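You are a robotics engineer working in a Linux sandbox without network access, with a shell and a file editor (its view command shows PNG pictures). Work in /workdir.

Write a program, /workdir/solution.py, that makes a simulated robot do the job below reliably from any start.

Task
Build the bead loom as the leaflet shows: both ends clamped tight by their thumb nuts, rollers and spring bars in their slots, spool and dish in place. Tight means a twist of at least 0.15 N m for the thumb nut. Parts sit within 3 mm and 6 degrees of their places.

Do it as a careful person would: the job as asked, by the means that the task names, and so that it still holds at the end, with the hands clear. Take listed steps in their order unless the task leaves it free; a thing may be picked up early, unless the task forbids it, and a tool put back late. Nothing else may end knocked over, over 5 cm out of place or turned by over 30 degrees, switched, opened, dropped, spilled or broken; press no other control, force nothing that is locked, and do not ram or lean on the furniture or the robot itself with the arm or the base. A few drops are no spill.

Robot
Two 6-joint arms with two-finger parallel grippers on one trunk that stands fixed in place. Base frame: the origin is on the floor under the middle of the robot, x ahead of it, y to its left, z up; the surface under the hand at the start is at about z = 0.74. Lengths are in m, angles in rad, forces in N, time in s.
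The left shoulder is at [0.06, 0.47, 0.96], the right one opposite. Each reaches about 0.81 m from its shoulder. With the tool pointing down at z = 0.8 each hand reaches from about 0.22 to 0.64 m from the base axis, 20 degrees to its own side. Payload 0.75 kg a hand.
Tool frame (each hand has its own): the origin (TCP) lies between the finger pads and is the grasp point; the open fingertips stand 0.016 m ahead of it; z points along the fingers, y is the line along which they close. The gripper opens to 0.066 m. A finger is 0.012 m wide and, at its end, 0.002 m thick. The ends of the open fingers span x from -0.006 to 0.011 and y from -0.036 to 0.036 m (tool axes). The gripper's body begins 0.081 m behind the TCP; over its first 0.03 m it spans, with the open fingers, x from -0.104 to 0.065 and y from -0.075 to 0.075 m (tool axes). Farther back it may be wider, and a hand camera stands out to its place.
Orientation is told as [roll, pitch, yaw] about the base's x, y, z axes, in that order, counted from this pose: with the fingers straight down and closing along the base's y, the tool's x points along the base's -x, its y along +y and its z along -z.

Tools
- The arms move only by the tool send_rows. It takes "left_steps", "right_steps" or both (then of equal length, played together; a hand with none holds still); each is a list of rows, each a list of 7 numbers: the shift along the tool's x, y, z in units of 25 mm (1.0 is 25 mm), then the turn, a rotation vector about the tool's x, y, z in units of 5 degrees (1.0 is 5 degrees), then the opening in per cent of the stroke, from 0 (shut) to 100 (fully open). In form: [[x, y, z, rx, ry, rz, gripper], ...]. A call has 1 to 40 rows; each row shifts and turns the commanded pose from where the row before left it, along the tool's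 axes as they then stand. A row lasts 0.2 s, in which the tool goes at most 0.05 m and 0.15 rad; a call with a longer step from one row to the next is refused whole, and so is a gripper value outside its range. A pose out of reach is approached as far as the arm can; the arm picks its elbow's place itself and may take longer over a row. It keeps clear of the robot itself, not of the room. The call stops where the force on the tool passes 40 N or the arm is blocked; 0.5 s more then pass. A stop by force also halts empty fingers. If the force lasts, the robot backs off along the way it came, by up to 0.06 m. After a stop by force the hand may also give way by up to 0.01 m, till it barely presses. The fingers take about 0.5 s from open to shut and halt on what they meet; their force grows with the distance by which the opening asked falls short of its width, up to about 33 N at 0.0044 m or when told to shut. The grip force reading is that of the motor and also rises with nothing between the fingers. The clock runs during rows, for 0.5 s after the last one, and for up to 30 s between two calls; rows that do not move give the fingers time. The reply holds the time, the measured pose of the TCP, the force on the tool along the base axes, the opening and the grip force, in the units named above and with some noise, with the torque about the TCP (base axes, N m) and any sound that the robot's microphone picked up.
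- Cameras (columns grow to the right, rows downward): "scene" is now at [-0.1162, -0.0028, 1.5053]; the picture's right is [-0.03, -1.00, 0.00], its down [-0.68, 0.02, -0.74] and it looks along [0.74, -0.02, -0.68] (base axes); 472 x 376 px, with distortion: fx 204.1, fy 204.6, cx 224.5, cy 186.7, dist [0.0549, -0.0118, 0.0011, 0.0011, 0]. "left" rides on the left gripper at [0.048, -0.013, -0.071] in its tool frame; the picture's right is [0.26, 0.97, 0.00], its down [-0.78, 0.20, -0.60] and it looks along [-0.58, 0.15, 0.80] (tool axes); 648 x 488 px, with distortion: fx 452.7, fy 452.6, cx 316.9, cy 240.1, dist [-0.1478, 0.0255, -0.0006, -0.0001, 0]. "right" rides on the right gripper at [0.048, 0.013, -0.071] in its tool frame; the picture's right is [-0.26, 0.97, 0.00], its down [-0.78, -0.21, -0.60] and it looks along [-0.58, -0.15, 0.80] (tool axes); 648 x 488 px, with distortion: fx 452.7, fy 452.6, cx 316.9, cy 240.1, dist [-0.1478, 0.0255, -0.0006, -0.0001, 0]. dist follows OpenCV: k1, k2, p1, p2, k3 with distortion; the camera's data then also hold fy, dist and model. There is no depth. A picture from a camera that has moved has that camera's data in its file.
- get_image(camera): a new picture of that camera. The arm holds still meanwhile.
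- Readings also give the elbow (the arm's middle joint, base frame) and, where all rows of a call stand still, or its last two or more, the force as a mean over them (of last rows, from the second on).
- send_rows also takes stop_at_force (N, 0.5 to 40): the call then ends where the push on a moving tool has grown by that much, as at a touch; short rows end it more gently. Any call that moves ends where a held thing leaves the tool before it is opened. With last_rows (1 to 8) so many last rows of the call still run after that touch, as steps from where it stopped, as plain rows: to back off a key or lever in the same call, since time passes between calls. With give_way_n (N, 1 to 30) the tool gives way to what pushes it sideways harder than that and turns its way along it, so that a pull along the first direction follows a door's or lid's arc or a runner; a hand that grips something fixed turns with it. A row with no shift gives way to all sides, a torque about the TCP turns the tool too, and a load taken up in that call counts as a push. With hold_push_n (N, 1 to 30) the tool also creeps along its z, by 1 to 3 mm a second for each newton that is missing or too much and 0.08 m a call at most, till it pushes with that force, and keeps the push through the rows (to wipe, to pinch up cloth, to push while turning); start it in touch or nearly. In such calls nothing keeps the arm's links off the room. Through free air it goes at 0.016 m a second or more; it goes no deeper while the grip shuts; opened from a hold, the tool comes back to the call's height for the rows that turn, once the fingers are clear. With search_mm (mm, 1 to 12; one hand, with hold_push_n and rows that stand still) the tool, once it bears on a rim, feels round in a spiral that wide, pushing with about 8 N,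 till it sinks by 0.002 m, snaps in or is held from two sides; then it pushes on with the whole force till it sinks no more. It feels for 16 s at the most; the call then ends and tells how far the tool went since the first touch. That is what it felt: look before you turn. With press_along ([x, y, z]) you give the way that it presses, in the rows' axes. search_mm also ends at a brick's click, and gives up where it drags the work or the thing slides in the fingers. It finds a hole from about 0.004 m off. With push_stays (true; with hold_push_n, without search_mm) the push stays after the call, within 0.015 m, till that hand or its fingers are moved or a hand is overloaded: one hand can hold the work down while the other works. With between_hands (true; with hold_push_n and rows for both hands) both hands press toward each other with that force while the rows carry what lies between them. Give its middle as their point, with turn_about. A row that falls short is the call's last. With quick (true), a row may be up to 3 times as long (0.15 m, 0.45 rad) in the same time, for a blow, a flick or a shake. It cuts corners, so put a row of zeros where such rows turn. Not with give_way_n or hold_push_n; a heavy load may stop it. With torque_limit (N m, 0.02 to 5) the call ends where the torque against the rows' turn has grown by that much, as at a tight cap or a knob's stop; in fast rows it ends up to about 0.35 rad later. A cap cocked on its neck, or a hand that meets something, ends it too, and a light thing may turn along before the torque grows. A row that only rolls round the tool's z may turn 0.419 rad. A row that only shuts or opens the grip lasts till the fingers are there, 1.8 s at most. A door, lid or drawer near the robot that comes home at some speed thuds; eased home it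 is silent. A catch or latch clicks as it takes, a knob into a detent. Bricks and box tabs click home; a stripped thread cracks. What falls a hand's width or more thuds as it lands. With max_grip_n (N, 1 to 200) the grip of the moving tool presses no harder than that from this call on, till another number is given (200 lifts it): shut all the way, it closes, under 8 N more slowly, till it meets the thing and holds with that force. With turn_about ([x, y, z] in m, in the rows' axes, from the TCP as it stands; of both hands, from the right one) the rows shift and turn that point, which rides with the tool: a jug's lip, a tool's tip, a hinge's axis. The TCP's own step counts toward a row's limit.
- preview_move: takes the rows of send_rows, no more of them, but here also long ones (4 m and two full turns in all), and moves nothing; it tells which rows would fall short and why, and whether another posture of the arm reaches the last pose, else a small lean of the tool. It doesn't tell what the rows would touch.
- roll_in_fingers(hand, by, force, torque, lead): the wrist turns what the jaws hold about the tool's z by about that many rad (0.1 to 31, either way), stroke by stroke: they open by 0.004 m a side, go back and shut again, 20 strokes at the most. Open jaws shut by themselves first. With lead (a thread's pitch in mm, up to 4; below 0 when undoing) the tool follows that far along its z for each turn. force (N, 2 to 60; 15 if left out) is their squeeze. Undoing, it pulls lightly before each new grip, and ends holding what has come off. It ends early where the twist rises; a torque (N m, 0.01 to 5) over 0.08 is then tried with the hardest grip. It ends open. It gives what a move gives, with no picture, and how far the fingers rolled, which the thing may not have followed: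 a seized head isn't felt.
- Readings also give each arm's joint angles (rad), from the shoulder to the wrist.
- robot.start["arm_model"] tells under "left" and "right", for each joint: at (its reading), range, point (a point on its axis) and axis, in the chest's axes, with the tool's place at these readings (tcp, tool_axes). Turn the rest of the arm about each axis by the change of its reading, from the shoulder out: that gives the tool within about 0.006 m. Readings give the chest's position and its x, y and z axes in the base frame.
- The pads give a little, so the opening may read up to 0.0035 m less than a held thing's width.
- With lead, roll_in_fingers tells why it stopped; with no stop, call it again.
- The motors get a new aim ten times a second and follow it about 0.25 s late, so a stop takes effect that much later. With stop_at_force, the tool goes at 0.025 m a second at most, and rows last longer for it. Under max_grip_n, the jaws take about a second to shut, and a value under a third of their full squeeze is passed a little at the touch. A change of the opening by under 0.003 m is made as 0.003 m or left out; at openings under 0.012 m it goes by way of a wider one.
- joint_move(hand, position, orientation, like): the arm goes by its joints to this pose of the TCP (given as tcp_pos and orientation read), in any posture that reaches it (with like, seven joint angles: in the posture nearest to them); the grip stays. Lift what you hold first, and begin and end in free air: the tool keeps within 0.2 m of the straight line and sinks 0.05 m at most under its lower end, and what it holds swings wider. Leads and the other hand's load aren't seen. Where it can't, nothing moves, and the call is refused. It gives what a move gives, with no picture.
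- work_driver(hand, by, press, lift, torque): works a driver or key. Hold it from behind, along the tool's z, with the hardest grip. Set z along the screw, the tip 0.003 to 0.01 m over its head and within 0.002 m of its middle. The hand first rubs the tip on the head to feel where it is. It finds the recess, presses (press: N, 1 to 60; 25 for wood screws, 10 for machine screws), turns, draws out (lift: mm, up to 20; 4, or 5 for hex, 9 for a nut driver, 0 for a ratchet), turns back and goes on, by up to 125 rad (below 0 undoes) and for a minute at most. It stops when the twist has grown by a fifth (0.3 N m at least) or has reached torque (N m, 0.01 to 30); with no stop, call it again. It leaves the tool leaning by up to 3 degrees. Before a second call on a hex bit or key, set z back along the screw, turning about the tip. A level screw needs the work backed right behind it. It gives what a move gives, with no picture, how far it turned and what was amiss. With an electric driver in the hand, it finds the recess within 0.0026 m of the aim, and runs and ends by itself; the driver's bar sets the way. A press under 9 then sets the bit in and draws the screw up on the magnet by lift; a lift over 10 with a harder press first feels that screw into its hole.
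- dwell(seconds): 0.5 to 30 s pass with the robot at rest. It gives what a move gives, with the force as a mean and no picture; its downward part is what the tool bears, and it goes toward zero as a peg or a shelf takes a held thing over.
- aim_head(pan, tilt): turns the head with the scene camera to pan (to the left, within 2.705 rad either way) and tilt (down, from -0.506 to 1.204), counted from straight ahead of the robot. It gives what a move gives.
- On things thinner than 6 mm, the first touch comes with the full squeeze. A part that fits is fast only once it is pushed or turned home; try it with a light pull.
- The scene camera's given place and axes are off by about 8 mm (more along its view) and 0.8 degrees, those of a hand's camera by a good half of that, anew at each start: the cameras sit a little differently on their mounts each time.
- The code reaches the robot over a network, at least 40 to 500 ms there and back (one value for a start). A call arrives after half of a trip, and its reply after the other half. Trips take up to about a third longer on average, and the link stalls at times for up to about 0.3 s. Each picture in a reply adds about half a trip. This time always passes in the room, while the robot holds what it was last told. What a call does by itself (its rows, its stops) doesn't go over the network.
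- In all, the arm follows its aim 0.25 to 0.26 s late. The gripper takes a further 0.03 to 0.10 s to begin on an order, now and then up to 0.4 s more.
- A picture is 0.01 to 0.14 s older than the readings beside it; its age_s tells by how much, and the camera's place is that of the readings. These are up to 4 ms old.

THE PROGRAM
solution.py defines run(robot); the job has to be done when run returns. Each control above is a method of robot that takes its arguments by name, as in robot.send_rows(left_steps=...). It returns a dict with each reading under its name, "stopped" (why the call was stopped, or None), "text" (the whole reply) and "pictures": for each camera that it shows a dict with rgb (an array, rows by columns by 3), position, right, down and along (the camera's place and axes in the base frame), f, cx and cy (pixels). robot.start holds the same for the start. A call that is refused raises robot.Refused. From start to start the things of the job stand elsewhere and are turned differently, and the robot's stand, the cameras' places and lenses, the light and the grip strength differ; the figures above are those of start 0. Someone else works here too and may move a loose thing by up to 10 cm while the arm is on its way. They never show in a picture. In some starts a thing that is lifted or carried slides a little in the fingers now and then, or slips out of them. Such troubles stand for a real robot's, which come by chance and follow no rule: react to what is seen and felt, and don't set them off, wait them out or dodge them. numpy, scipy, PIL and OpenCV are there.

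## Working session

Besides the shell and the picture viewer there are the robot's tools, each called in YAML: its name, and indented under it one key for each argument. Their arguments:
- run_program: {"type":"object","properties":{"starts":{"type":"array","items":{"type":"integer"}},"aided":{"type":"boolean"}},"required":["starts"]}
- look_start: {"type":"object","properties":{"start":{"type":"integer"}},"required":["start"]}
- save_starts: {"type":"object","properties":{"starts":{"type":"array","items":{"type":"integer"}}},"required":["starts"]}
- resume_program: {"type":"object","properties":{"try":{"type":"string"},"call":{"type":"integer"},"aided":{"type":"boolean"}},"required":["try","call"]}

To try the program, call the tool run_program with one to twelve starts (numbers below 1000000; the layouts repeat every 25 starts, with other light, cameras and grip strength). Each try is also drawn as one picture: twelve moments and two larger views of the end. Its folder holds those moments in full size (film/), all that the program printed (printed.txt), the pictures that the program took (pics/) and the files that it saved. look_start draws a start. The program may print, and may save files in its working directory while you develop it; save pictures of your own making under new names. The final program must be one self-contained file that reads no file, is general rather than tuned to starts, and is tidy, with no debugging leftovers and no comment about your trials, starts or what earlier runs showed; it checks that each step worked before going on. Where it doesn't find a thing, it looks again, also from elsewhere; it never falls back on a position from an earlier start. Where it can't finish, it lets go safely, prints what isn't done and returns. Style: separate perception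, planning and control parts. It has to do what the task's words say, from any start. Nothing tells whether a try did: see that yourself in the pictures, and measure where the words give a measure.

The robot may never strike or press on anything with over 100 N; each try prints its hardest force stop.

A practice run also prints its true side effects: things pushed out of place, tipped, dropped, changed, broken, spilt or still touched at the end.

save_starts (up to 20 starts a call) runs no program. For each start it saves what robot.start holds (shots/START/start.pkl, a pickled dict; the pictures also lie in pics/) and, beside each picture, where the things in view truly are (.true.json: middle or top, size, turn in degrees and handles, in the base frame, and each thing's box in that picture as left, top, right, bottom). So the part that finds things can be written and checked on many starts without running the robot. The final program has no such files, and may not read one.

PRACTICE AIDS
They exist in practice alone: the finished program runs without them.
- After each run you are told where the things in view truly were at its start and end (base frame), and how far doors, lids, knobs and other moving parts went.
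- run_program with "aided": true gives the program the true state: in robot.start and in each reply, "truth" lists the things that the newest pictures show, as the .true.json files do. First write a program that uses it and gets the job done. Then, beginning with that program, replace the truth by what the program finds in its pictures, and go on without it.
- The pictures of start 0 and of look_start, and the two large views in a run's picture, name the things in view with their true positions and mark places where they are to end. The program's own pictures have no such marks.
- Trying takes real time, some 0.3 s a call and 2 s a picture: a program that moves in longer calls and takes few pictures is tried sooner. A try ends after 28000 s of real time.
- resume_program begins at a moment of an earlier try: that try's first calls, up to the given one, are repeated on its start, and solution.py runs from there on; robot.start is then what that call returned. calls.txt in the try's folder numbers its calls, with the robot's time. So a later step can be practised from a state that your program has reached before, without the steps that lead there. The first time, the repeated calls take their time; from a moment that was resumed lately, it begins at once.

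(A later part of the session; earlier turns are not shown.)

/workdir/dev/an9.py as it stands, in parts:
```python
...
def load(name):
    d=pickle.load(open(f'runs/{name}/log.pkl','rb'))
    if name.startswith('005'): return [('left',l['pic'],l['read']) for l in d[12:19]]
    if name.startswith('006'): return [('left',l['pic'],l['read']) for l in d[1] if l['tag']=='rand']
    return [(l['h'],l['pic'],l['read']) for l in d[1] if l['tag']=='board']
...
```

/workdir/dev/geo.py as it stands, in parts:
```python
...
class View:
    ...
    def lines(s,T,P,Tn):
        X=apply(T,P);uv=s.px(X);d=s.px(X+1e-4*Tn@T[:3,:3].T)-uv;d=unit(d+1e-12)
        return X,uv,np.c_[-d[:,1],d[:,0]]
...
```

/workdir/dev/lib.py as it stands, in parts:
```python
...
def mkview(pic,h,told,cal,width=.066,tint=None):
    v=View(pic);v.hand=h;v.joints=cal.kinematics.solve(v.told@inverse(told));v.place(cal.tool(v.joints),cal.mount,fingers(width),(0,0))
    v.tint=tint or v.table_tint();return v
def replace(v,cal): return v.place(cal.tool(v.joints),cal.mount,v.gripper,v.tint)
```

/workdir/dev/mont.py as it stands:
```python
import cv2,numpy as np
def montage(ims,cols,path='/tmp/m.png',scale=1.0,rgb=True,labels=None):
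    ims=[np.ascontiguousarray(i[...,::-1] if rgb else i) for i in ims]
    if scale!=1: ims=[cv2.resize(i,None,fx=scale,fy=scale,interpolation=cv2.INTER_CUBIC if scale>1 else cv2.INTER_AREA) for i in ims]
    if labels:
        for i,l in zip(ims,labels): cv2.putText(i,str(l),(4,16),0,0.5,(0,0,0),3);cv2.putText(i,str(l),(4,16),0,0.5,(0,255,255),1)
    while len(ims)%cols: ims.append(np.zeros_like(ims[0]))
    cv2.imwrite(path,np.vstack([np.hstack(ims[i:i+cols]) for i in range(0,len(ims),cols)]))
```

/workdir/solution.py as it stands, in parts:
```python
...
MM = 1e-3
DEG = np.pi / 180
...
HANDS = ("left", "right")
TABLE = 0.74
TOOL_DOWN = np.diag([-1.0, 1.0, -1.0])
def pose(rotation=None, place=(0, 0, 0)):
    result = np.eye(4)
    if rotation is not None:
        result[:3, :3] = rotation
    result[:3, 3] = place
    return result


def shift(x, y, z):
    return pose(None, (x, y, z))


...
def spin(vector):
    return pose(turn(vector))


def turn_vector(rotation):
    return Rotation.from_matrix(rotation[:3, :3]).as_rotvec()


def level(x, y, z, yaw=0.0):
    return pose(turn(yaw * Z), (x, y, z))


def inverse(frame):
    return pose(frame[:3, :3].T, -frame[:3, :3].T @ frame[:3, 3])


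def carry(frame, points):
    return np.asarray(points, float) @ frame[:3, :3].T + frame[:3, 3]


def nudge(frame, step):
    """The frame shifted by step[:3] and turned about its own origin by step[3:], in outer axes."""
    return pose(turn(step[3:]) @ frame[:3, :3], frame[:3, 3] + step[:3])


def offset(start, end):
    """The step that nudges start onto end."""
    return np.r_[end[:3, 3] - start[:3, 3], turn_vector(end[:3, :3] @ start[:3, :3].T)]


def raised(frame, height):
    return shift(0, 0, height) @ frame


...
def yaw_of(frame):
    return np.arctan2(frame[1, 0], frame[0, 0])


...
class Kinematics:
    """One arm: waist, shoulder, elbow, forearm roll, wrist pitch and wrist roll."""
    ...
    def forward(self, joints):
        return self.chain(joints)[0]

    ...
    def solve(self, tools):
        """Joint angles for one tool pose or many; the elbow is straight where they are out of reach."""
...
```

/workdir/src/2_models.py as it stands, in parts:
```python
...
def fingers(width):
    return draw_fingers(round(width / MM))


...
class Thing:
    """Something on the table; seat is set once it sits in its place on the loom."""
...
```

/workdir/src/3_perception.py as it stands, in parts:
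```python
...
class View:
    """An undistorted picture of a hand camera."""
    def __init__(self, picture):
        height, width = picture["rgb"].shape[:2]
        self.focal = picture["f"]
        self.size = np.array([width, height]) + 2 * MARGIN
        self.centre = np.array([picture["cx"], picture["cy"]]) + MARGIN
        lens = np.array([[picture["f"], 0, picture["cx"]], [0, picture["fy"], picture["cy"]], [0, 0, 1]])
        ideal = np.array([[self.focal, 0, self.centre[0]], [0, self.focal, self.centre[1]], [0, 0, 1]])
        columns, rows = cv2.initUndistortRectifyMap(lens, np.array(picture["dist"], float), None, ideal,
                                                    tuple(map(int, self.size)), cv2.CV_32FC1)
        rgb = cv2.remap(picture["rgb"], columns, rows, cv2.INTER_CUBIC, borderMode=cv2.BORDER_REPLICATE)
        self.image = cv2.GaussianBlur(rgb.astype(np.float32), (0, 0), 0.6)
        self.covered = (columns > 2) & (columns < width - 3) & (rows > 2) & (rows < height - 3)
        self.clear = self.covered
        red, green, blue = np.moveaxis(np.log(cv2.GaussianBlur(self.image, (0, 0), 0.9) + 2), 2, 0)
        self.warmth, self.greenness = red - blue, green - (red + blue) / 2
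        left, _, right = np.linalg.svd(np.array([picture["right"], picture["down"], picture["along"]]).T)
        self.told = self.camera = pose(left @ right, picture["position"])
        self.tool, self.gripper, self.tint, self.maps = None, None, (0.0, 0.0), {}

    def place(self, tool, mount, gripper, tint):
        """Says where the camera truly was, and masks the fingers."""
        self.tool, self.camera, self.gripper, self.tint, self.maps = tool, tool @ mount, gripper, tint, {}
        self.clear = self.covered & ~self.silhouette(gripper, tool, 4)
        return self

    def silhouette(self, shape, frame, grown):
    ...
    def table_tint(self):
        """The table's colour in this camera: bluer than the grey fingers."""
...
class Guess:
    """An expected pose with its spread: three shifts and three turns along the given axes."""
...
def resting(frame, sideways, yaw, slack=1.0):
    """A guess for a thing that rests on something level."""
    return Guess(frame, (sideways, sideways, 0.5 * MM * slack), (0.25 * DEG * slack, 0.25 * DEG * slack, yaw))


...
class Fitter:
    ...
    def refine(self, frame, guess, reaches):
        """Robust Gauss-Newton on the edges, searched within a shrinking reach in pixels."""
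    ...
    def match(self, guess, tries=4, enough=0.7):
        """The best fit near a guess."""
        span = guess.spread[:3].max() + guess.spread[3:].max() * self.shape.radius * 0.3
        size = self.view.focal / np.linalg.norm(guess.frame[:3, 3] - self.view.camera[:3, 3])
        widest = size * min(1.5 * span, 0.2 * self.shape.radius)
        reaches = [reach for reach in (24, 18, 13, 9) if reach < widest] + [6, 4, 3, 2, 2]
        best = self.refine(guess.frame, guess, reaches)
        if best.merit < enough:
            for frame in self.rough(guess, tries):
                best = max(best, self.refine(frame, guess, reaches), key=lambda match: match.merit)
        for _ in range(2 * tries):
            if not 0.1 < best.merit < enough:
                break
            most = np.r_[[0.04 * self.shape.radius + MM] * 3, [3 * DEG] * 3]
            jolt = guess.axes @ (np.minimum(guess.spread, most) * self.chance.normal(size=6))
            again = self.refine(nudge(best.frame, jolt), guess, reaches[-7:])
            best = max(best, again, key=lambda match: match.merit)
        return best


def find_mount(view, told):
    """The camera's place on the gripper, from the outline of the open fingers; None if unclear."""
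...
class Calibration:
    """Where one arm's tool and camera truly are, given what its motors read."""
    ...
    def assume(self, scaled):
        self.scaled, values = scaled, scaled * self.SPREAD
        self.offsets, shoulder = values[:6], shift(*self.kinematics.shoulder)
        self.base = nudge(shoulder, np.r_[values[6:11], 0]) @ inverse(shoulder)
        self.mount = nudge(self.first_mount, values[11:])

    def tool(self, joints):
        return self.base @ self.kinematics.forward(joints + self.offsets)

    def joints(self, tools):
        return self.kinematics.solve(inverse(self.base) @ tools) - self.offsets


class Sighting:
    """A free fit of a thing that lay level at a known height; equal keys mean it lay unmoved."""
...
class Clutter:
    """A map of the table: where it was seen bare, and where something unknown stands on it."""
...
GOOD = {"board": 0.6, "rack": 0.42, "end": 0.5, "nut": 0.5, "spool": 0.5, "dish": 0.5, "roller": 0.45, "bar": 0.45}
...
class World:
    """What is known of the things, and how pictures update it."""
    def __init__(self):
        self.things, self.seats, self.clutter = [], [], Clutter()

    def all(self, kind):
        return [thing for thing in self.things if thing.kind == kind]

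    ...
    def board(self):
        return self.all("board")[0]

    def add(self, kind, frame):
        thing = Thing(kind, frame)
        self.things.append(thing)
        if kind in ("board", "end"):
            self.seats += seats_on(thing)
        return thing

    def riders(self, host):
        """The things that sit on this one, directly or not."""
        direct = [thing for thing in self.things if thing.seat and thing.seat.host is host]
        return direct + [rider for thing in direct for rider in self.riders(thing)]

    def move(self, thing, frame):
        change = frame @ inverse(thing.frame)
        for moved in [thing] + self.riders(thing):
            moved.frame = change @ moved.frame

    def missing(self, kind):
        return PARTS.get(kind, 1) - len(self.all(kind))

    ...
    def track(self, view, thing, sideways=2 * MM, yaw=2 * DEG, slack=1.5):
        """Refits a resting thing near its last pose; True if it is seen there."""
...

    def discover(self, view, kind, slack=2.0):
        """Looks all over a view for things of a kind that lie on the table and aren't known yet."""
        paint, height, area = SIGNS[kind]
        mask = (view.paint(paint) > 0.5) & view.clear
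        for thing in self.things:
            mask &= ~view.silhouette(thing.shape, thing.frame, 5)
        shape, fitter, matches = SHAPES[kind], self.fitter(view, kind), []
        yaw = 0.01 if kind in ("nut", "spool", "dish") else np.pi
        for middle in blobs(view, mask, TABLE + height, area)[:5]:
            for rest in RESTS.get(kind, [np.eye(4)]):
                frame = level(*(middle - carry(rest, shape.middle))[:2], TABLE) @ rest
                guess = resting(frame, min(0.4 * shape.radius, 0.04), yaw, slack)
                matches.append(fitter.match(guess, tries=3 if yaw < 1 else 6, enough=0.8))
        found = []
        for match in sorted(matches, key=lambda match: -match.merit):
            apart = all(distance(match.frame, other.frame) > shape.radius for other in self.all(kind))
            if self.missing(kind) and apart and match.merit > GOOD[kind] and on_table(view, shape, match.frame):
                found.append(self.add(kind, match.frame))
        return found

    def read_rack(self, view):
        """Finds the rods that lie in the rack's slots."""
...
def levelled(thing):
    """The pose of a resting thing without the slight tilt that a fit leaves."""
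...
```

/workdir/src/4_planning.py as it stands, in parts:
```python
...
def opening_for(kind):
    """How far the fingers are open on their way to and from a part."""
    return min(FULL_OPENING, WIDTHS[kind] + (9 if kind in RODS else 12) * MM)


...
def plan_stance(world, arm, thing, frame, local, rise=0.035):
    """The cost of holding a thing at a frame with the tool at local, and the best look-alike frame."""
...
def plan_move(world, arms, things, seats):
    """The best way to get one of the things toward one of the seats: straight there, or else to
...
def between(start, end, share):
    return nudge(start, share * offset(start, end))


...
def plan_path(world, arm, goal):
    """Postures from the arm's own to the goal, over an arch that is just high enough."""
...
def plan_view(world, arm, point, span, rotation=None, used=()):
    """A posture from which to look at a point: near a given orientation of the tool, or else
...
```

```bash
cd /workdir; cat > src/5_control.py <<'EOF'


# ---------------------------------------------------------------------------------------------
# Control: one soft arm with its gripper and camera
# ---------------------------------------------------------------------------------------------

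class Setback(Exception):
    """A step didn't work out."""


class Arm:
    """Moves by joint angles, aiming ahead of them by the sag and friction that it keeps learning."""

    REVERSAL = np.array([1.5, 4, 4, 1.5, 1.5, 1.5]) * 1e-3

    def __init__(self, robot, hand):
        self.robot, self.hand, self.kinematics = robot, hand, Kinematics(hand)
        self.read(robot.start)
        view = View(robot.start["pictures"][hand])
        self.told_mount = inverse(self.kinematics.forward(self.joints)) @ view.told
        self.calibration = Calibration(hand, self.told_mount)
        self.tints, self.mounts = [], []
        self.opening, self.held, self.hold = FULL_OPENING, None, None
        self.heading, self.biases = np.ones(6), {1: np.zeros(6), -1: np.zeros(6)}
        self.aim = self.sent = self.joints

    @property
    def tool(self):
        return self.calibration.tool(self.joints)

    def read(self, reply):
        self.reply, self.width = reply, reply[f"{self.hand}_gripper_width"]
        rotation = Rotation.from_euler("xyz", reply[f"{self.hand}_orientation"]).as_matrix() @ TOOL_DOWN
        self.joints = self.kinematics.solve(pose(rotation, reply[f"{self.hand}_tcp_pos"]))
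        if self.held if hasattr(self, "held") else False:
            self.held.frame = self.tool @ self.hold

    def look(self):
        view = View(self.robot.get_image(camera=self.hand)["pictures"][self.hand])
        view.hand, view.joints = self.hand, self.kinematics.solve(view.told @ inverse(self.told_mount))
        if len(self.mounts) < 3 and self.width > FULL_OPENING - MM:
            mount = find_mount(view, self.told_mount)
            if mount is not None:
                self.mounts.append(offset(self.told_mount, mount))
                self.calibration.remount(nudge(self.told_mount, np.median(self.mounts, 0)))
        view.place(self.calibration, fingers(self.width))
        if len(self.tints) < 7:
            self.tints.append(view.table_tint())
        view.tint = np.median(self.tints, 0)
        return view

    def lead(self, joints):
        """How far the aim has to be ahead of the joints for them to get there."""
        reach = Kinematics.UPPER * np.sin(joints[1]) + Kinematics.FORE * np.sin(joints[1] + joints[2])
        sag, friction = np.array([0, -36 * reach, -9, 0, 0, 0]), np.array([2.8, 4.5 + 18 * reach, 6, 2.8, 2.8, 2.8])
        return (sag + self.heading * friction) * 1e-3 + np.where(self.heading > 0, self.biases[1], self.biases[-1])

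    def learn(self, goal, gain=0.5):
        error = np.clip(goal - self.joints, -0.015, 0.015)
        for way, bias in self.biases.items():
            bias += gain * error * (self.heading == way) * self.driven

    def rows_to(self, aims, pace):
        """Evenly paced rows along these aims."""
        aims = np.vstack([self.sent, aims])
        poses = [self.kinematics.forward(aim) for aim in aims]
        steps = np.array([offset(*pair) for pair in zip(poses, poses[1:])])
        lengths = np.max([np.linalg.norm(steps[:, :3], axis=1) / pace, np.linalg.norm(steps[:, 3:], axis=1) / 0.12,
                          np.abs(np.diff(aims, axis=0)).max(1) / 0.14], 0)
        marks, rows, last = np.r_[0, np.cumsum(lengths + 1e-6)], [], poses[0]
        for mark in np.linspace(0, marks[-1], int(marks[-1]) + 2)[1:]:
            following = self.kinematics.forward([np.interp(mark, marks, column) for column in aims.T])
            step, last = inverse(last) @ following, following
            rows.append([*step[:3, 3] / 0.025, *turn_vector(step) / (5 * DEG)])
        self.sent = aims[-1]
        return rows

    def send(self, rows):
        rows = [[*map(float, row), 100 * self.opening / FULL_OPENING] for row in rows]
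        for first in range(0, len(rows), 40):
            self.read(self.robot.send_rows(**{f"{self.hand}_steps": rows[first:first + 40]}))
            if self.reply["stopped"]:
                self.lose_track()
                raise Setback(f"the {self.hand} arm was stopped: {self.reply['stopped']}")

    def follow(self, legs, pace=0.03, gain=0.5):
        """Goes along legs, each a list of postures, with a short rest between them."""
        rows, expected = [], self.joints
        for leg in legs:
            aims, self.driven = [], np.zeros(6, bool)
            for goal in leg:
                step = goal - expected
                driven = np.abs(step) > np.where(np.sign(step) == self.heading, 4e-4, self.REVERSAL)
                self.heading = np.where(driven, np.sign(step), self.heading)
                self.aim = np.where(driven, goal + self.lead(goal), self.aim)
                expected, self.driven = np.where(driven, goal, expected), self.driven | driven
                aims.append(self.aim)
            rows += self.rows_to(aims, pace) + [np.zeros(6)]
        self.send(rows[:-1])
        self.learn(legs[-1][-1], gain)

    def line(self, start, end):
        count = int(np.linalg.norm(offset(start, end) * [1, 1, 1, 0.2, 0.2, 0.2]) / 0.015) + 1
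        postures = self.calibration.joints(np.array([between(start, end, share / count) for share in range(1, count + 1)]))
        return np.clip(postures, LOWEST - [0, 0, 0.25, 0.4, 0.15, 0.15], HIGHEST + [0, 0.014, 0.1, 0.4, 0.07, 0.15])

    def go(self, *tools, pace=0.02, gain=0.5):
        """Takes the tool through these poses in straight lines."""
        self.follow([self.line(*pair) for pair in zip((self.tool,) + tools, tools)], pace, gain)

    def settle(self, tool, tolerance, tries=3):
        for _ in range(tries):
            self.go(tool, pace=0.012)
            if np.linalg.norm(offset(self.tool, tool) * [1, 1, 1, 0.05, 0.05, 0.05]) < tolerance:
                break

    def grip(self, opening):
        self.opening = opening
        self.send([np.zeros(6)])

    def relax(self):
        """Takes the aim back to where the arm is, so that it presses on nothing."""
        self.aim = self.joints + self.lead(self.joints)
        self.send(self.rows_to([self.aim], 0.012))

    def lose_track(self):
        """After a call that moved the aim by itself, takes it to be near the arm."""
        self.aim = self.sent = self.joints + self.lead(self.joints)

    def regain_track(self):
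        """In free air, sets the aim outright."""
        self.lose_track()
        tool = self.kinematics.forward(self.aim)
        angles = Rotation.from_matrix(tool[:3, :3] @ TOOL_DOWN).as_euler("xyz")
        self.read(self.robot.joint_move(hand=self.hand, position=tool[:3, 3].tolist(), orientation=angles.tolist(),
                                        like=list(self.reply[f"{self.hand}_joint angles"])))
EOF
python - <<'EOF'
p='/workdir/src/5_control.py';s=open(p).read()
s=s.replace("""        self.read(robot.start)
        view = View""","""        self.opening, self.held, self.hold = FULL_OPENING, None, None
        self.read(robot.start)
        view = View""").replace("""        self.opening, self.held, self.hold = FULL_OPENING, None, None
        self.heading, self.biases = np.ones(6), {1: np.zeros(6), -1: np.zeros(6)}
""","""        self.heading, self.driven = np.ones(6), np.zeros(6, bool)
        self.biases = {1: np.zeros(6), -1: np.zeros(6)}
""").replace("""if self.held if hasattr(self, "held") else False:""","if self.held:")
open(p,'w').write(s)
p='/workdir/src/3_perception.py';s=open(p).read()
s=s.replace('''        self.tool, self.gripper, self.tint, self.maps = None, None, (0.0, 0.0), {}

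    def place(self, tool, mount, gripper, tint):
        """Says where the camera truly was, and masks the fingers."""
        self.tool, self.camera, self.gripper, self.tint, self.maps = tool, tool @ mount, gripper, tint, {}
        self.clear = self.covered & ~self.silhouette(gripper, tool, 4)
        return self
''','''        self.hand = self.joints = self.tool = self.gripper = None
        self.tint, self.maps = (0.0, 0.0), {}

    def place(self, calibration, gripper):
        """Works out where the camera truly was, and masks the fingers."""
        self.tool, self.gripper = calibration.tool(self.joints), gripper
        self.camera = self.tool @ calibration.mount
        self.clear = self.covered & ~self.silhouette(gripper, self.tool, 4)
''')
s=s.replace('''    def tool(self, joints):
''','''    def remount(self, mount):
        self.first_mount = mount
        self.assume(self.scaled)

    def tool(self, joints):
''')
s=s.replace('''        self.things, self.seats, self.clutter = [], [], Clutter()
''','''        self.things, self.lost, self.seats, self.clutter = [], [], [], Clutter()
''')
s=s.replace('''    def add(self, kind, frame):
        thing = Thing(kind, frame)
''','''    def lose(self, thing):
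        self.lost.append([thing] + self.riders(thing))
        self.things = [other for other in self.things if other not in self.lost[-1]]

    def add(self, kind, frame):
        for group in self.lost:
            if group[0].kind == kind:
                self.lost.remove(group)
                self.things += group
                self.move(group[0], frame)
                return group[0]
        thing = Thing(kind, frame)
''')
s=s.replace('''    def discover(self, view, kind, slack=2.0):''','''    def track_held(self, view, thing, slack=1.0):
        """Refits a thing between the fingers; True if it is seen there."""
        guess = Guess(thing.frame, slack * np.array([1.5, 0.5, 1.5]) * MM, slack * np.array([1, 2.5, 1]) * DEG,
                      view.tool[:3, :3])
        match = self.fitter(view, thing.kind, thing, held=True).match(guess, enough=GOOD[thing.kind])
        if match.merit < GOOD[thing.kind] - 0.1:
            return False
        thing.frame = match.frame
        return True

    def discover(self, view, kind, slack=2.0):''')
s=s.replace('''                matches.append(fitter.match(guess, tries=3 if yaw < 1 else 6, enough=0.8))
''','''                matches.append(fitter.match(guess, tries=3 if yaw < 1 else 6, enough=0.8))
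                if kind in ("board", "end"):
                    about = resting(matches[-1].frame @ spin(np.pi * Z), 5 * MM, 3 * DEG, slack)
                    matches.append(fitter.match(about, tries=0))
''').replace("        if best.merit < enough:\n            for frame in self.rough","        if best.merit < enough and tries:\n            for frame in self.rough")
open(p,'w').write(s)
p='/workdir/dev/lib.py';s=open(p).read()
s=s.replace("v.place(cal.tool(v.joints),cal.mount,fingers(width),(0,0))","v.place(cal,fingers(width))").replace("def replace(v,cal): return v.place(cal.tool(v.joints),cal.mount,v.gripper,v.tint)","def replace(v,cal): v.place(cal,v.gripper);return v").replace("[1-4]_","[1-6]_")
open(p,'w').write(s)
EOF
cat > src/6_task.py <<'EOF'


# ---------------------------------------------------------------------------------------------
# The job: looking round, the skills, and their order
# ---------------------------------------------------------------------------------------------

ORDER = ("end", "nut", "roller", "bar", "spool", "dish")
SURVEY = ((0.44, 0.0), (0.42, 0.27), (0.6, 0.2), (0.64, 0.36), (0.3, 0.15), (0.3, 0.38), (0.62, 0.03))
TORQUE = 0.25


class Builder:
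    def __init__(self, robot):
        self.robot, self.world = robot, World()
        self.arms = [Arm(robot, hand) for hand in HANDS]
        self.sightings, self.keys, self.active = [], {}, None

    # Getting about

    def park(self, arm):
        side = np.sign(arm.kinematics.shoulder[1])
        arm.follow(plan_path(self.world, arm, arm.calibration.joints(level(0.32, 0.38 * side, 1.0, -0.3 * side) @ pose(TOOL_DOWN))))

    def travel(self, arm, joints):
        if joints is None:
            raise Setback("no posture for the next move")
        if self.active not in (arm, None):
            self.park(self.active)
        self.active = arm
        arm.follow(plan_path(self.world, arm, joints))

    def look_at(self, arm, point, span, rotation=None, used=()):
        arm.opening = FULL_OPENING
        self.travel(arm, plan_view(self.world, arm, point, span, rotation, used))
        return arm.look()

    # Finding things

    def study(self, arm, thing, along, span):
        """Looks at a thing from a new posture and calibrates the arm on it."""
        used = [sighting.joints for sighting in self.sightings if sighting.hand == arm.hand]
        view = self.look_at(arm, carry(thing.frame, thing.shape.middle + along * X), span, used=used)
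        doubt = 1 / (1 + len(used))
        fitter = self.world.fitter(view, thing.kind, thing)
        match = fitter.match(resting(levelled(thing), 0.025 * doubt, 0.07 * doubt, 14 * doubt), enough=0.8)
        if match.merit < GOOD[thing.kind] + 0.08:
            return
        match = fitter.refine(match.frame, Guess(match.frame, 0.05, 0.3), (3, 2, 2))
        self.sightings.append(Sighting(view, match, thing, TABLE))
        calibrate({each.hand: each.calibration for each in self.arms}, self.sightings)
        frame = arm.calibration.tool(view.joints) @ arm.calibration.mount @ self.sightings[-1].seen
        self.world.move(thing, level(*frame[:2, 3], TABLE, yaw_of(frame)))

    def scan(self, view, slack=2.0):
        for kind in ("board", "rack", "end", "spool", "dish", "nut"):
            if self.world.missing(kind):
                self.world.discover(view, kind, slack)
        self.world.read_rack(view)

    def get_bearings(self):
        world = self.world
        for arm in self.arms:
            arm.regain_track()
            self.park(arm)
        for arm in self.arms:
            spots = [np.array([x, y * np.sign(arm.kinematics.shoulder[1]), TABLE]) for x, y in SURVEY]
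            for spot in spots:
                if world.missing("board"):
                    world.discover(self.look_at(arm, spot, 0.4), "board", 14)
            for along, span in ((0, 0.36), (0.05, 0.28), (-0.05, 0.28), (0, 0.24), (0, 0.3)):
                self.study(arm, world.board, along, span)
            views = []
            for spot in spots[1:4]:
                views.append(self.look_at(arm, spot, 0.34))
                self.scan(views[-1], 4)
            for thing in world.all("end") + world.all("rack"):
                if thing.frame[1, 3] * arm.kinematics.shoulder[1] > 0:
                    for span in (0.22, 0.19):
                        self.study(arm, thing, 0, span)
            for view in views:
                view.place(arm.calibration, view.gripper)
                self.scan(view)
            world.clutter.learn(views, world.things)

    def refit(self, view, thing):
        if not (self.world.track(view, thing, 3 * MM, 2 * DEG) or self.world.track(view, thing, 12 * MM, 15 * DEG, 3)):
            self.world.lose(thing)
            raise Setback(f"the {thing.kind} isn't where it was")

    # Skills

    def take(self, arm, thing, grip):
        """Looks at a thing from close by and closes the fingers on it."""
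        def stance():
            frame = plan_stance(self.world, arm, thing, levelled(thing), grip.local)[1]
            if frame is None:
                raise Setback(f"no room to grip the {thing.kind}")
            return frame @ grip.local

        tool = stance()
        self.refit(self.look_at(arm, thing.middle, 0.13 + thing.shape.radius, tool[:3, :3]), thing)
        tool = stance()
        height = carry(thing.frame, thing.shape.hull)[:, 2].max() - carry(tool, (0, 0, 16 * MM))[2]
        arm.opening = opening_for(thing.kind)
        self.travel(arm, arm.calibration.joints(tool @ shift(0, 0, -height - 0.025)))
        arm.settle(tool @ shift(0, 0, -height - 0.008), 1.5 * MM)
        arm.go(tool @ shift(0, 0, -4 * MM), pace=0.012)
        arm.settle(tool, 1.2 * MM)
        arm.grip(0.0)
        if not -4.5 * MM < arm.width - WIDTHS[thing.kind] < 2 * MM:
            raise Setback(f"the fingers missed the {thing.kind}")
        arm.hold = inverse(grip.local)
        arm.hold[:3, 3] += (inverse(arm.tool) @ tool)[:3, 3] * [1, 0, 1]

    def lift(self, arm, thing):
        arm.held, thing.seat = thing, None
        arm.go(raised(arm.tool, 0.03), pace=0.012)

    def release(self, arm, thing):
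        arm.relax()
        arm.held = None
        arm.grip(opening_for(thing.kind))
        height = carry(thing.frame, thing.shape.hull)[:, 2].max() - carry(arm.tool, (0, 0, 16 * MM))[2]
        arm.go(arm.tool @ shift(0, 0, -height - 0.02), pace=0.015)

    def check_hold(self, arm, view):
        thing = arm.held
        thing.frame = view.tool @ arm.hold
        if not (self.world.track_held(view, thing) or self.world.track_held(view, thing, 4)):
            raise Setback(f"the {thing.kind} isn't seen between the fingers")
        arm.hold = inverse(view.tool) @ thing.frame

    def bring(self, arm, seat):
        """Carries the held thing over a seat; gives a function from its height to the tool's pose."""
        thing = arm.held
        frame = plan_stance(self.world, arm, thing, seat.frame, inverse(arm.hold))[1]
        if frame is None:
            raise Setback(f"no room to put the {thing.kind} down")
        alike = inverse(seat.frame) @ frame

        def stance(height):
            base = levelled(seat.host) @ seat.local if seat.host else seat.frame
            return raised(base @ alike, height) @ inverse(arm.hold)

        self.travel(arm, arm.calibration.joints(stance(seat.entry + 0.05)))
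        view = arm.look()
        self.check_hold(arm, view)
        if seat.host:
            self.refit(view, seat.host)
            arm.go(stance(seat.entry + 0.012))
            view = arm.look()
            self.check_hold(arm, view)
            self.world.track(view, seat.host, 0.5 * MM, 0.3 * DEG, 1)
        return stance

    def insert(self, arm, stance, entry, floor=0.0):
        """Lowers the held thing step by step, lifting it and trying a little aside where it sticks."""
        def height():
            return arm.tool[2, 3] - stance(0)[2, 3]

        arm.settle(stance(entry + 5 * MM), 1.2 * MM, 2)
        misses, aside = 0, np.eye(4)
        while misses < 16:
            start = height()
            target = max(start - 9 * MM, floor - 3 * MM)
            arm.go(aside @ stance(target), pace=0.005, gain=0)
            arm.learn(arm.calibration.joints(aside @ stance(height())), 0.4)
            if height() < floor + 1.5 * MM and target < floor - 2 * MM:
                return
            if height() > target + 3 * MM and (height() > entry - 2.5 * MM or height() > start - 2 * MM):
                misses += 1
                radius = 0.55 * MM * np.sqrt(misses - 1)
                aside = shift(radius * np.cos(2.4 * misses), radius * np.sin(2.4 * misses), 0)
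                arm.go(aside @ stance(height() + 4 * MM), pace=0.01)
        raise Setback(f"the {arm.held.kind} doesn't go in")

    def slide_board(self, arm, end, goal, grip):
        self.take(arm, end, grip)
        start, hold = arm.tool, inverse(arm.tool) @ self.world.board.frame
        goal = goal @ inverse(end.frame) @ start
        biases = {way: bias.copy() for way, bias in arm.biases.items()}
        count = int(np.linalg.norm(offset(start, goal) * [1, 1, 1, 0.1, 0.1, 0.1]) / 0.008) + 1
        for step in range(1, count + 4):
            arm.go(between(start, goal, min(1, step / count)), pace=0.008, gain=0.8)
        arm.biases = biases
        self.world.move(self.world.board, arm.tool @ hold)
        self.release(arm, end)

    def carry_out(self, move):
        arm, thing, seat = move.arm, move.thing, move.seat
        self.take(arm, thing, move.grip)
        self.lift(arm, thing)
        stance = self.bring(arm, seat)
        self.insert(arm, stance, seat.entry)
        self.release(arm, thing)
        thing.seat = seat if seat.host else None

    def open_seats(self, kind):
        taken = [thing.seat for thing in self.world.things]
        return [seat for seat in self.world.seats
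                if seat.kind == kind and seat not in taken and (seat.host.seat or seat.host.kind == "board")]

    def next_move(self, kind):
        loose = [thing for thing in self.world.all(kind) if not thing.seat]
        return plan_move(self.world, self.arms, loose, self.open_seats(kind))
EOF
cat > dev/hooks.py <<'EOF'


# ---- development hooks ----
import pickle,base64,zlib,time,traceback
np.set_printoptions(precision=2,suppress=True,linewidth=200)
LOG=[];STATE={'n':0,'t':0,'txt':[]}
def say(*a,echo=False):
    s='%d %.0fs '%(STATE['n'],STATE['t'])+' '.join(str(x) for x in a);STATE['txt'].append(s)
    if echo: print(s)
class Spy:
    def __init__(s,robot): s.__dict__['r']=robot
    def __getattr__(s,k):
        v=getattr(s.r,k)
        if not callable(v) or k=='Refused': return v
        def f(**kw):
            STATE['n']+=1;r=v(**kw);STATE['t']=r.get('t',STATE['t'])
            if k=='get_image': STATE['pic']=STATE['n']
            elif k!='send_rows' or r.get('stopped') or len(kw)>1: say(k,{a:b for a,b in kw.items() if 'steps' not in a and a not in('like','position','orientation')},'stopped:',r.get('stopped'),'' if k=='joint_move' else [l for l in r['text'].split('\n') if not l.startswith(('left_','right_','chest','head','t:'))])
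            return r
        return f
def kind_of(sh): return [k for k,v in SHAPES.items() if v is sh][0]
def wrap_(cls,name,after=None,before=None):
    f=getattr(cls,name)
    def g(self,*a,**k):
        if before: before(self,*a,**k)
        r=f(self,*a,**k)
        if after: after(self,r,*a,**k)
        return r
    setattr(cls,name,g)
U6=np.r_[[MM]*3,[DEG]*3]
def _look(arm,v): v.no=STATE['pic'];v.width=arm.width
wrap_(Arm,'look',_look)
def _match(f,m,g,*a,**k):
    v=f.view;held=f.mask is v.covered
    LOG.append(dict(tag='fit',no=v.no,hand=v.hand,kind=kind_of(f.shape),camera=v.camera,tool=v.tool,joints=v.joints,width=v.width,tint=v.tint,guess=g.frame,spread=g.spread,axes=g.axes,frame=m.frame,merit=m.merit,held=held,blockers=[(kind_of(s),T) for s,T in f.blockers[:len(f.blockers)-held]]))
    say('  fit',v.no,kind_of(f.shape),'held'*held,'m%.2f e%.2f p%.2f s%.2f'%(m.merit,m.edges,m.paint,m.sight),g.axes.T@offset(g.frame,m.frame)/U6)
wrap_(Fitter,'match',_match)
def _follow(arm,r,legs,*a,**k):
    g=legs[-1][-1];T=arm.calibration.tool(g)
    LOG.append(dict(tag='go',n=STATE['n'],hand=arm.hand,goal=g,q=arm.joints,aim=arm.aim,heading=arm.heading,force=arm.reply[arm.hand+'_ft_force'],t=STATE['t']))
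    say('  go',arm.hand[0],arm.tool[:3,3]*1e3,'err',offset(T,arm.tool)/U6,'F',arm.reply[arm.hand+'_ft_force'],'w%.1f'%(arm.width*1e3))
wrap_(Arm,'follow',_follow)
wrap_(Arm,'grip',lambda arm,r,o:say('  grip %.1f -> %.1f'%(o*1e3,arm.width*1e3),arm.reply[arm.hand+'_gripper_force'],arm.tool[:3,3]*1e3))
_cal=calibrate
def calibrate(c,S):
    e=_cal(c,S);say('  cal',e.round(1));return e
def _desc(x):
    if isinstance(x,(Thing,Seat)): return '%s%s'%(x.kind,(x.frame[:3,3]*1e3).round(1))
    if isinstance(x,Arm): return x.hand
    if isinstance(x,Move): return '%s %s->%s cost %.1f lean %.0f'%(x.arm.hand,_desc(x.thing),_desc(x.seat),x.cost,np.degrees(np.arcsin(x.grip.local[0,2])))
    return ''
for _n in('take','lift','release','bring','insert','slide_board','carry_out','tighten','survey','inspect','recover','confirm'):
    if hasattr(Builder,_n): wrap_(Builder,_n,before=(lambda n:lambda b,*a,**k:say(n.upper(),*map(_desc,a)))(_n))
def checkpoint(b):
    def enc(o):
        if isinstance(o,Shape): return kind_of(o)
        if isinstance(o,Spy): return 'robot'
    import io;f=io.BytesIO();p=pickle.Pickler(f);p.persistent_id=lambda o:enc(o) or ('class:'+o.__name__ if isinstance(o,type) and globals().get(o.__name__) is o and o.__name__ in OWN else None);p.dump(b)
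    STATE.setdefault('ck',{})[STATE['n']]=zlib.compress(f.getvalue());say('CHECKPOINT')
OWN=('Builder','Arm','World','Thing','Seat','Clutter','Calibration','Kinematics','Sighting','Grip','Move')
def restore(robot,n,data):
    import io;u=pickle.Unpickler(io.BytesIO(zlib.decompress(base64.b64decode(data))))
    u.persistent_load=lambda k:robot if k=='robot' else globals()[k[6:]] if k.startswith('class:') else SHAPES[k]
    STATE['n']=n;return u.load()
def dump():
    open('log.txt','w').write('\n'.join(STATE['txt'])+'\n');pickle.dump((LOG,STATE.get('ck',{})),open('log.pkl','wb'))
EOF
cat > dev/mk.py <<'EOF'
"""mk.py MAIN [TRY CALL]: builds solution.py with hooks"""
import sys,glob,pickle,base64
s=''.join(open(f).read() for f in sorted(glob.glob('/workdir/src/*.py')))
if len(sys.argv)>1:
    s+=open('/workdir/dev/hooks.py').read()
    ck=None
    if len(sys.argv)>2:
        n=int(sys.argv[3]);ck=(n,base64.b64encode(pickle.load(open(glob.glob(f'/workdir/runs/{sys.argv[2]}*')[0]+'/log.pkl','rb'))[1][n]).decode())
    s+='\nRESUME=%r\n'%(ck,)+open(sys.argv[1]).read()
open('/workdir/solution.py','w').write(s);compile(s,'solution.py','exec')
EOF
cat > dev/m1.py <<'EOF'
def run(robot):
    robot=Spy(robot)
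    try:
        if RESUME: b=restore(robot,*RESUME)
        else:
            b=Builder(robot);b.get_bearings();checkpoint(b)
            for a in b.arms: say(a.hand,a.calibration.scaled*Calibration.SPREAD/np.r_[[DEG]*6,[MM]*3,[DEG]*2,[MM]*3,[DEG]*3],echo=True)
            say([_desc(t) for t in b.world.things],echo=True)
        b.carry_out(b.next_move('end'));checkpoint(b)
    except Exception: say(traceback.format_exc(),echo=True)
    dump()
EOF
python dev/mk.py dev/m1.py
```

```text
(no output)
```

run_program:
  starts: [2]

```text
start 2: the program ran to its end; ended at 135 s after 63 calls; force stops 0; side effects: loom end is still touched; picture: runs/010_start2/film.png
truly, at the start (base frame, m): bead loom board middle [0.452, 0.047, 0.763], turned -22.0 degrees; bead loom end middle [0.375, 0.254, 0.771], turned -34.0 degrees; warp roller middle [0.603, 0.355, 0.756], turned -93.0 degrees; spring bar middle [0.601, 0.317, 0.755], turned -93.0 degrees; bead loom end middle [0.419, -0.149, 0.771], turned 3.0 degrees; warp roller middle [0.599, 0.279, 0.756], turned -93.0 degrees; spring bar middle [0.597, 0.241, 0.755], turned -93.0 degrees; bead dish middle [0.652, -0.363, 0.751], turned -71.0 degrees; warp spool middle [0.631, -0.155, 0.757], turned -97.0 degrees; thumb nut middle [0.551, -0.117, 0.747], turned -84.0 degrees; thumb nut middle [0.584, -0.278, 0.747], turned -128.0 degrees; roller rest middle [0.6, 0.297, 0.752], turned -93.0 degrees; bead loom leaflet middle [0.776, 0.082, 0.873], turned -92.0 degrees
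truly, at the end (base frame, m): bead loom board middle [0.452, 0.047, 0.763], turned -22.0 degrees; bead loom end middle [0.355, 0.085, 0.862], turned 158.0 degrees; warp roller middle [0.603, 0.355, 0.756], turned -93.0 degrees; spring bar middle [0.601, 0.317, 0.755], turned -93.0 degrees; bead loom end middle [0.419, -0.149, 0.771], turned 3.0 degrees; warp roller middle [0.599, 0.279, 0.756], turned -93.0 degrees; bead dish middle [0.652, -0.363, 0.751], turned -71.0 degrees; warp spool middle [0.631, -0.155, 0.757], turned -97.0 degrees; thumb nut middle [0.551, -0.117, 0.747], turned -84.0 degrees; thumb nut middle [0.584, -0.278, 0.747], turned -128.0 degrees; roller rest middle [0.6, 0.297, 0.752], turned -93.0 degrees; bead loom leaflet middle [0.776, 0.082, 0.873], turned -92.0 degrees
51 112s left [ 0.58  0.05  0.15 -2.41 -0.35 -2.06  0.67  0.42  1.04 -0.18 -0.11  0.15  0.04 -0.06  0.17  0.07 -0.04]
51 112s right [ 0.3  -0.19  0.57 -2.    0.3  -0.23 -0.67 -0.42 -1.16 -0.13 -0.24 -0.37  0.2  -0.18 -0.04  0.13 -0.12]
51 112s ['board[451.7  43.3 740. ]', 'end[373. 248. 740.]', 'rack[597.6 288.6 740. ]', 'roller[601.  346.1 757.8]', 'bar[598.8 307.7 756.8]', 'roller[596.1 270.4 757.9]', 'bar[593.7 231.9 756.8]', 'end[ 388.5 -127.2  737.1]', 'nut[ 583.5 -283.8  734.7]', 'spool[ 630.6 -160.4  738. ]', 'dish[ 649.9 -368.2  739.8]', 'nut[ 550.4 -120.9  734.3]']
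63 134s Traceback (most recent call last):
  File "solution.py", line 1618, in run
    b.carry_out(b.next_move('end'));checkpoint(b)
    ~~~~~~~~~~~^^^^^^^^^^^^^^^^^^^^
  File "solution.py", line 1567, in g
    r=f(self,*a,**k)
  File "solution.py", line 1529, in carry_out
    stance = self.bring(arm, seat)
  File "solution.py", line 1567, in g
    r=f(self,*a,**k)
  File "solution.py", line 1485, in bring
    self.refit(view, seat.host)
    ~~~~~~~~~~^^^^^^^^^^^^^^^^^
  File "solution.py", line 1424, in refit
    raise Setback(f"the {thing.kind} isn't where it was")
<run_path>.Setback: the board isn't where it was
```

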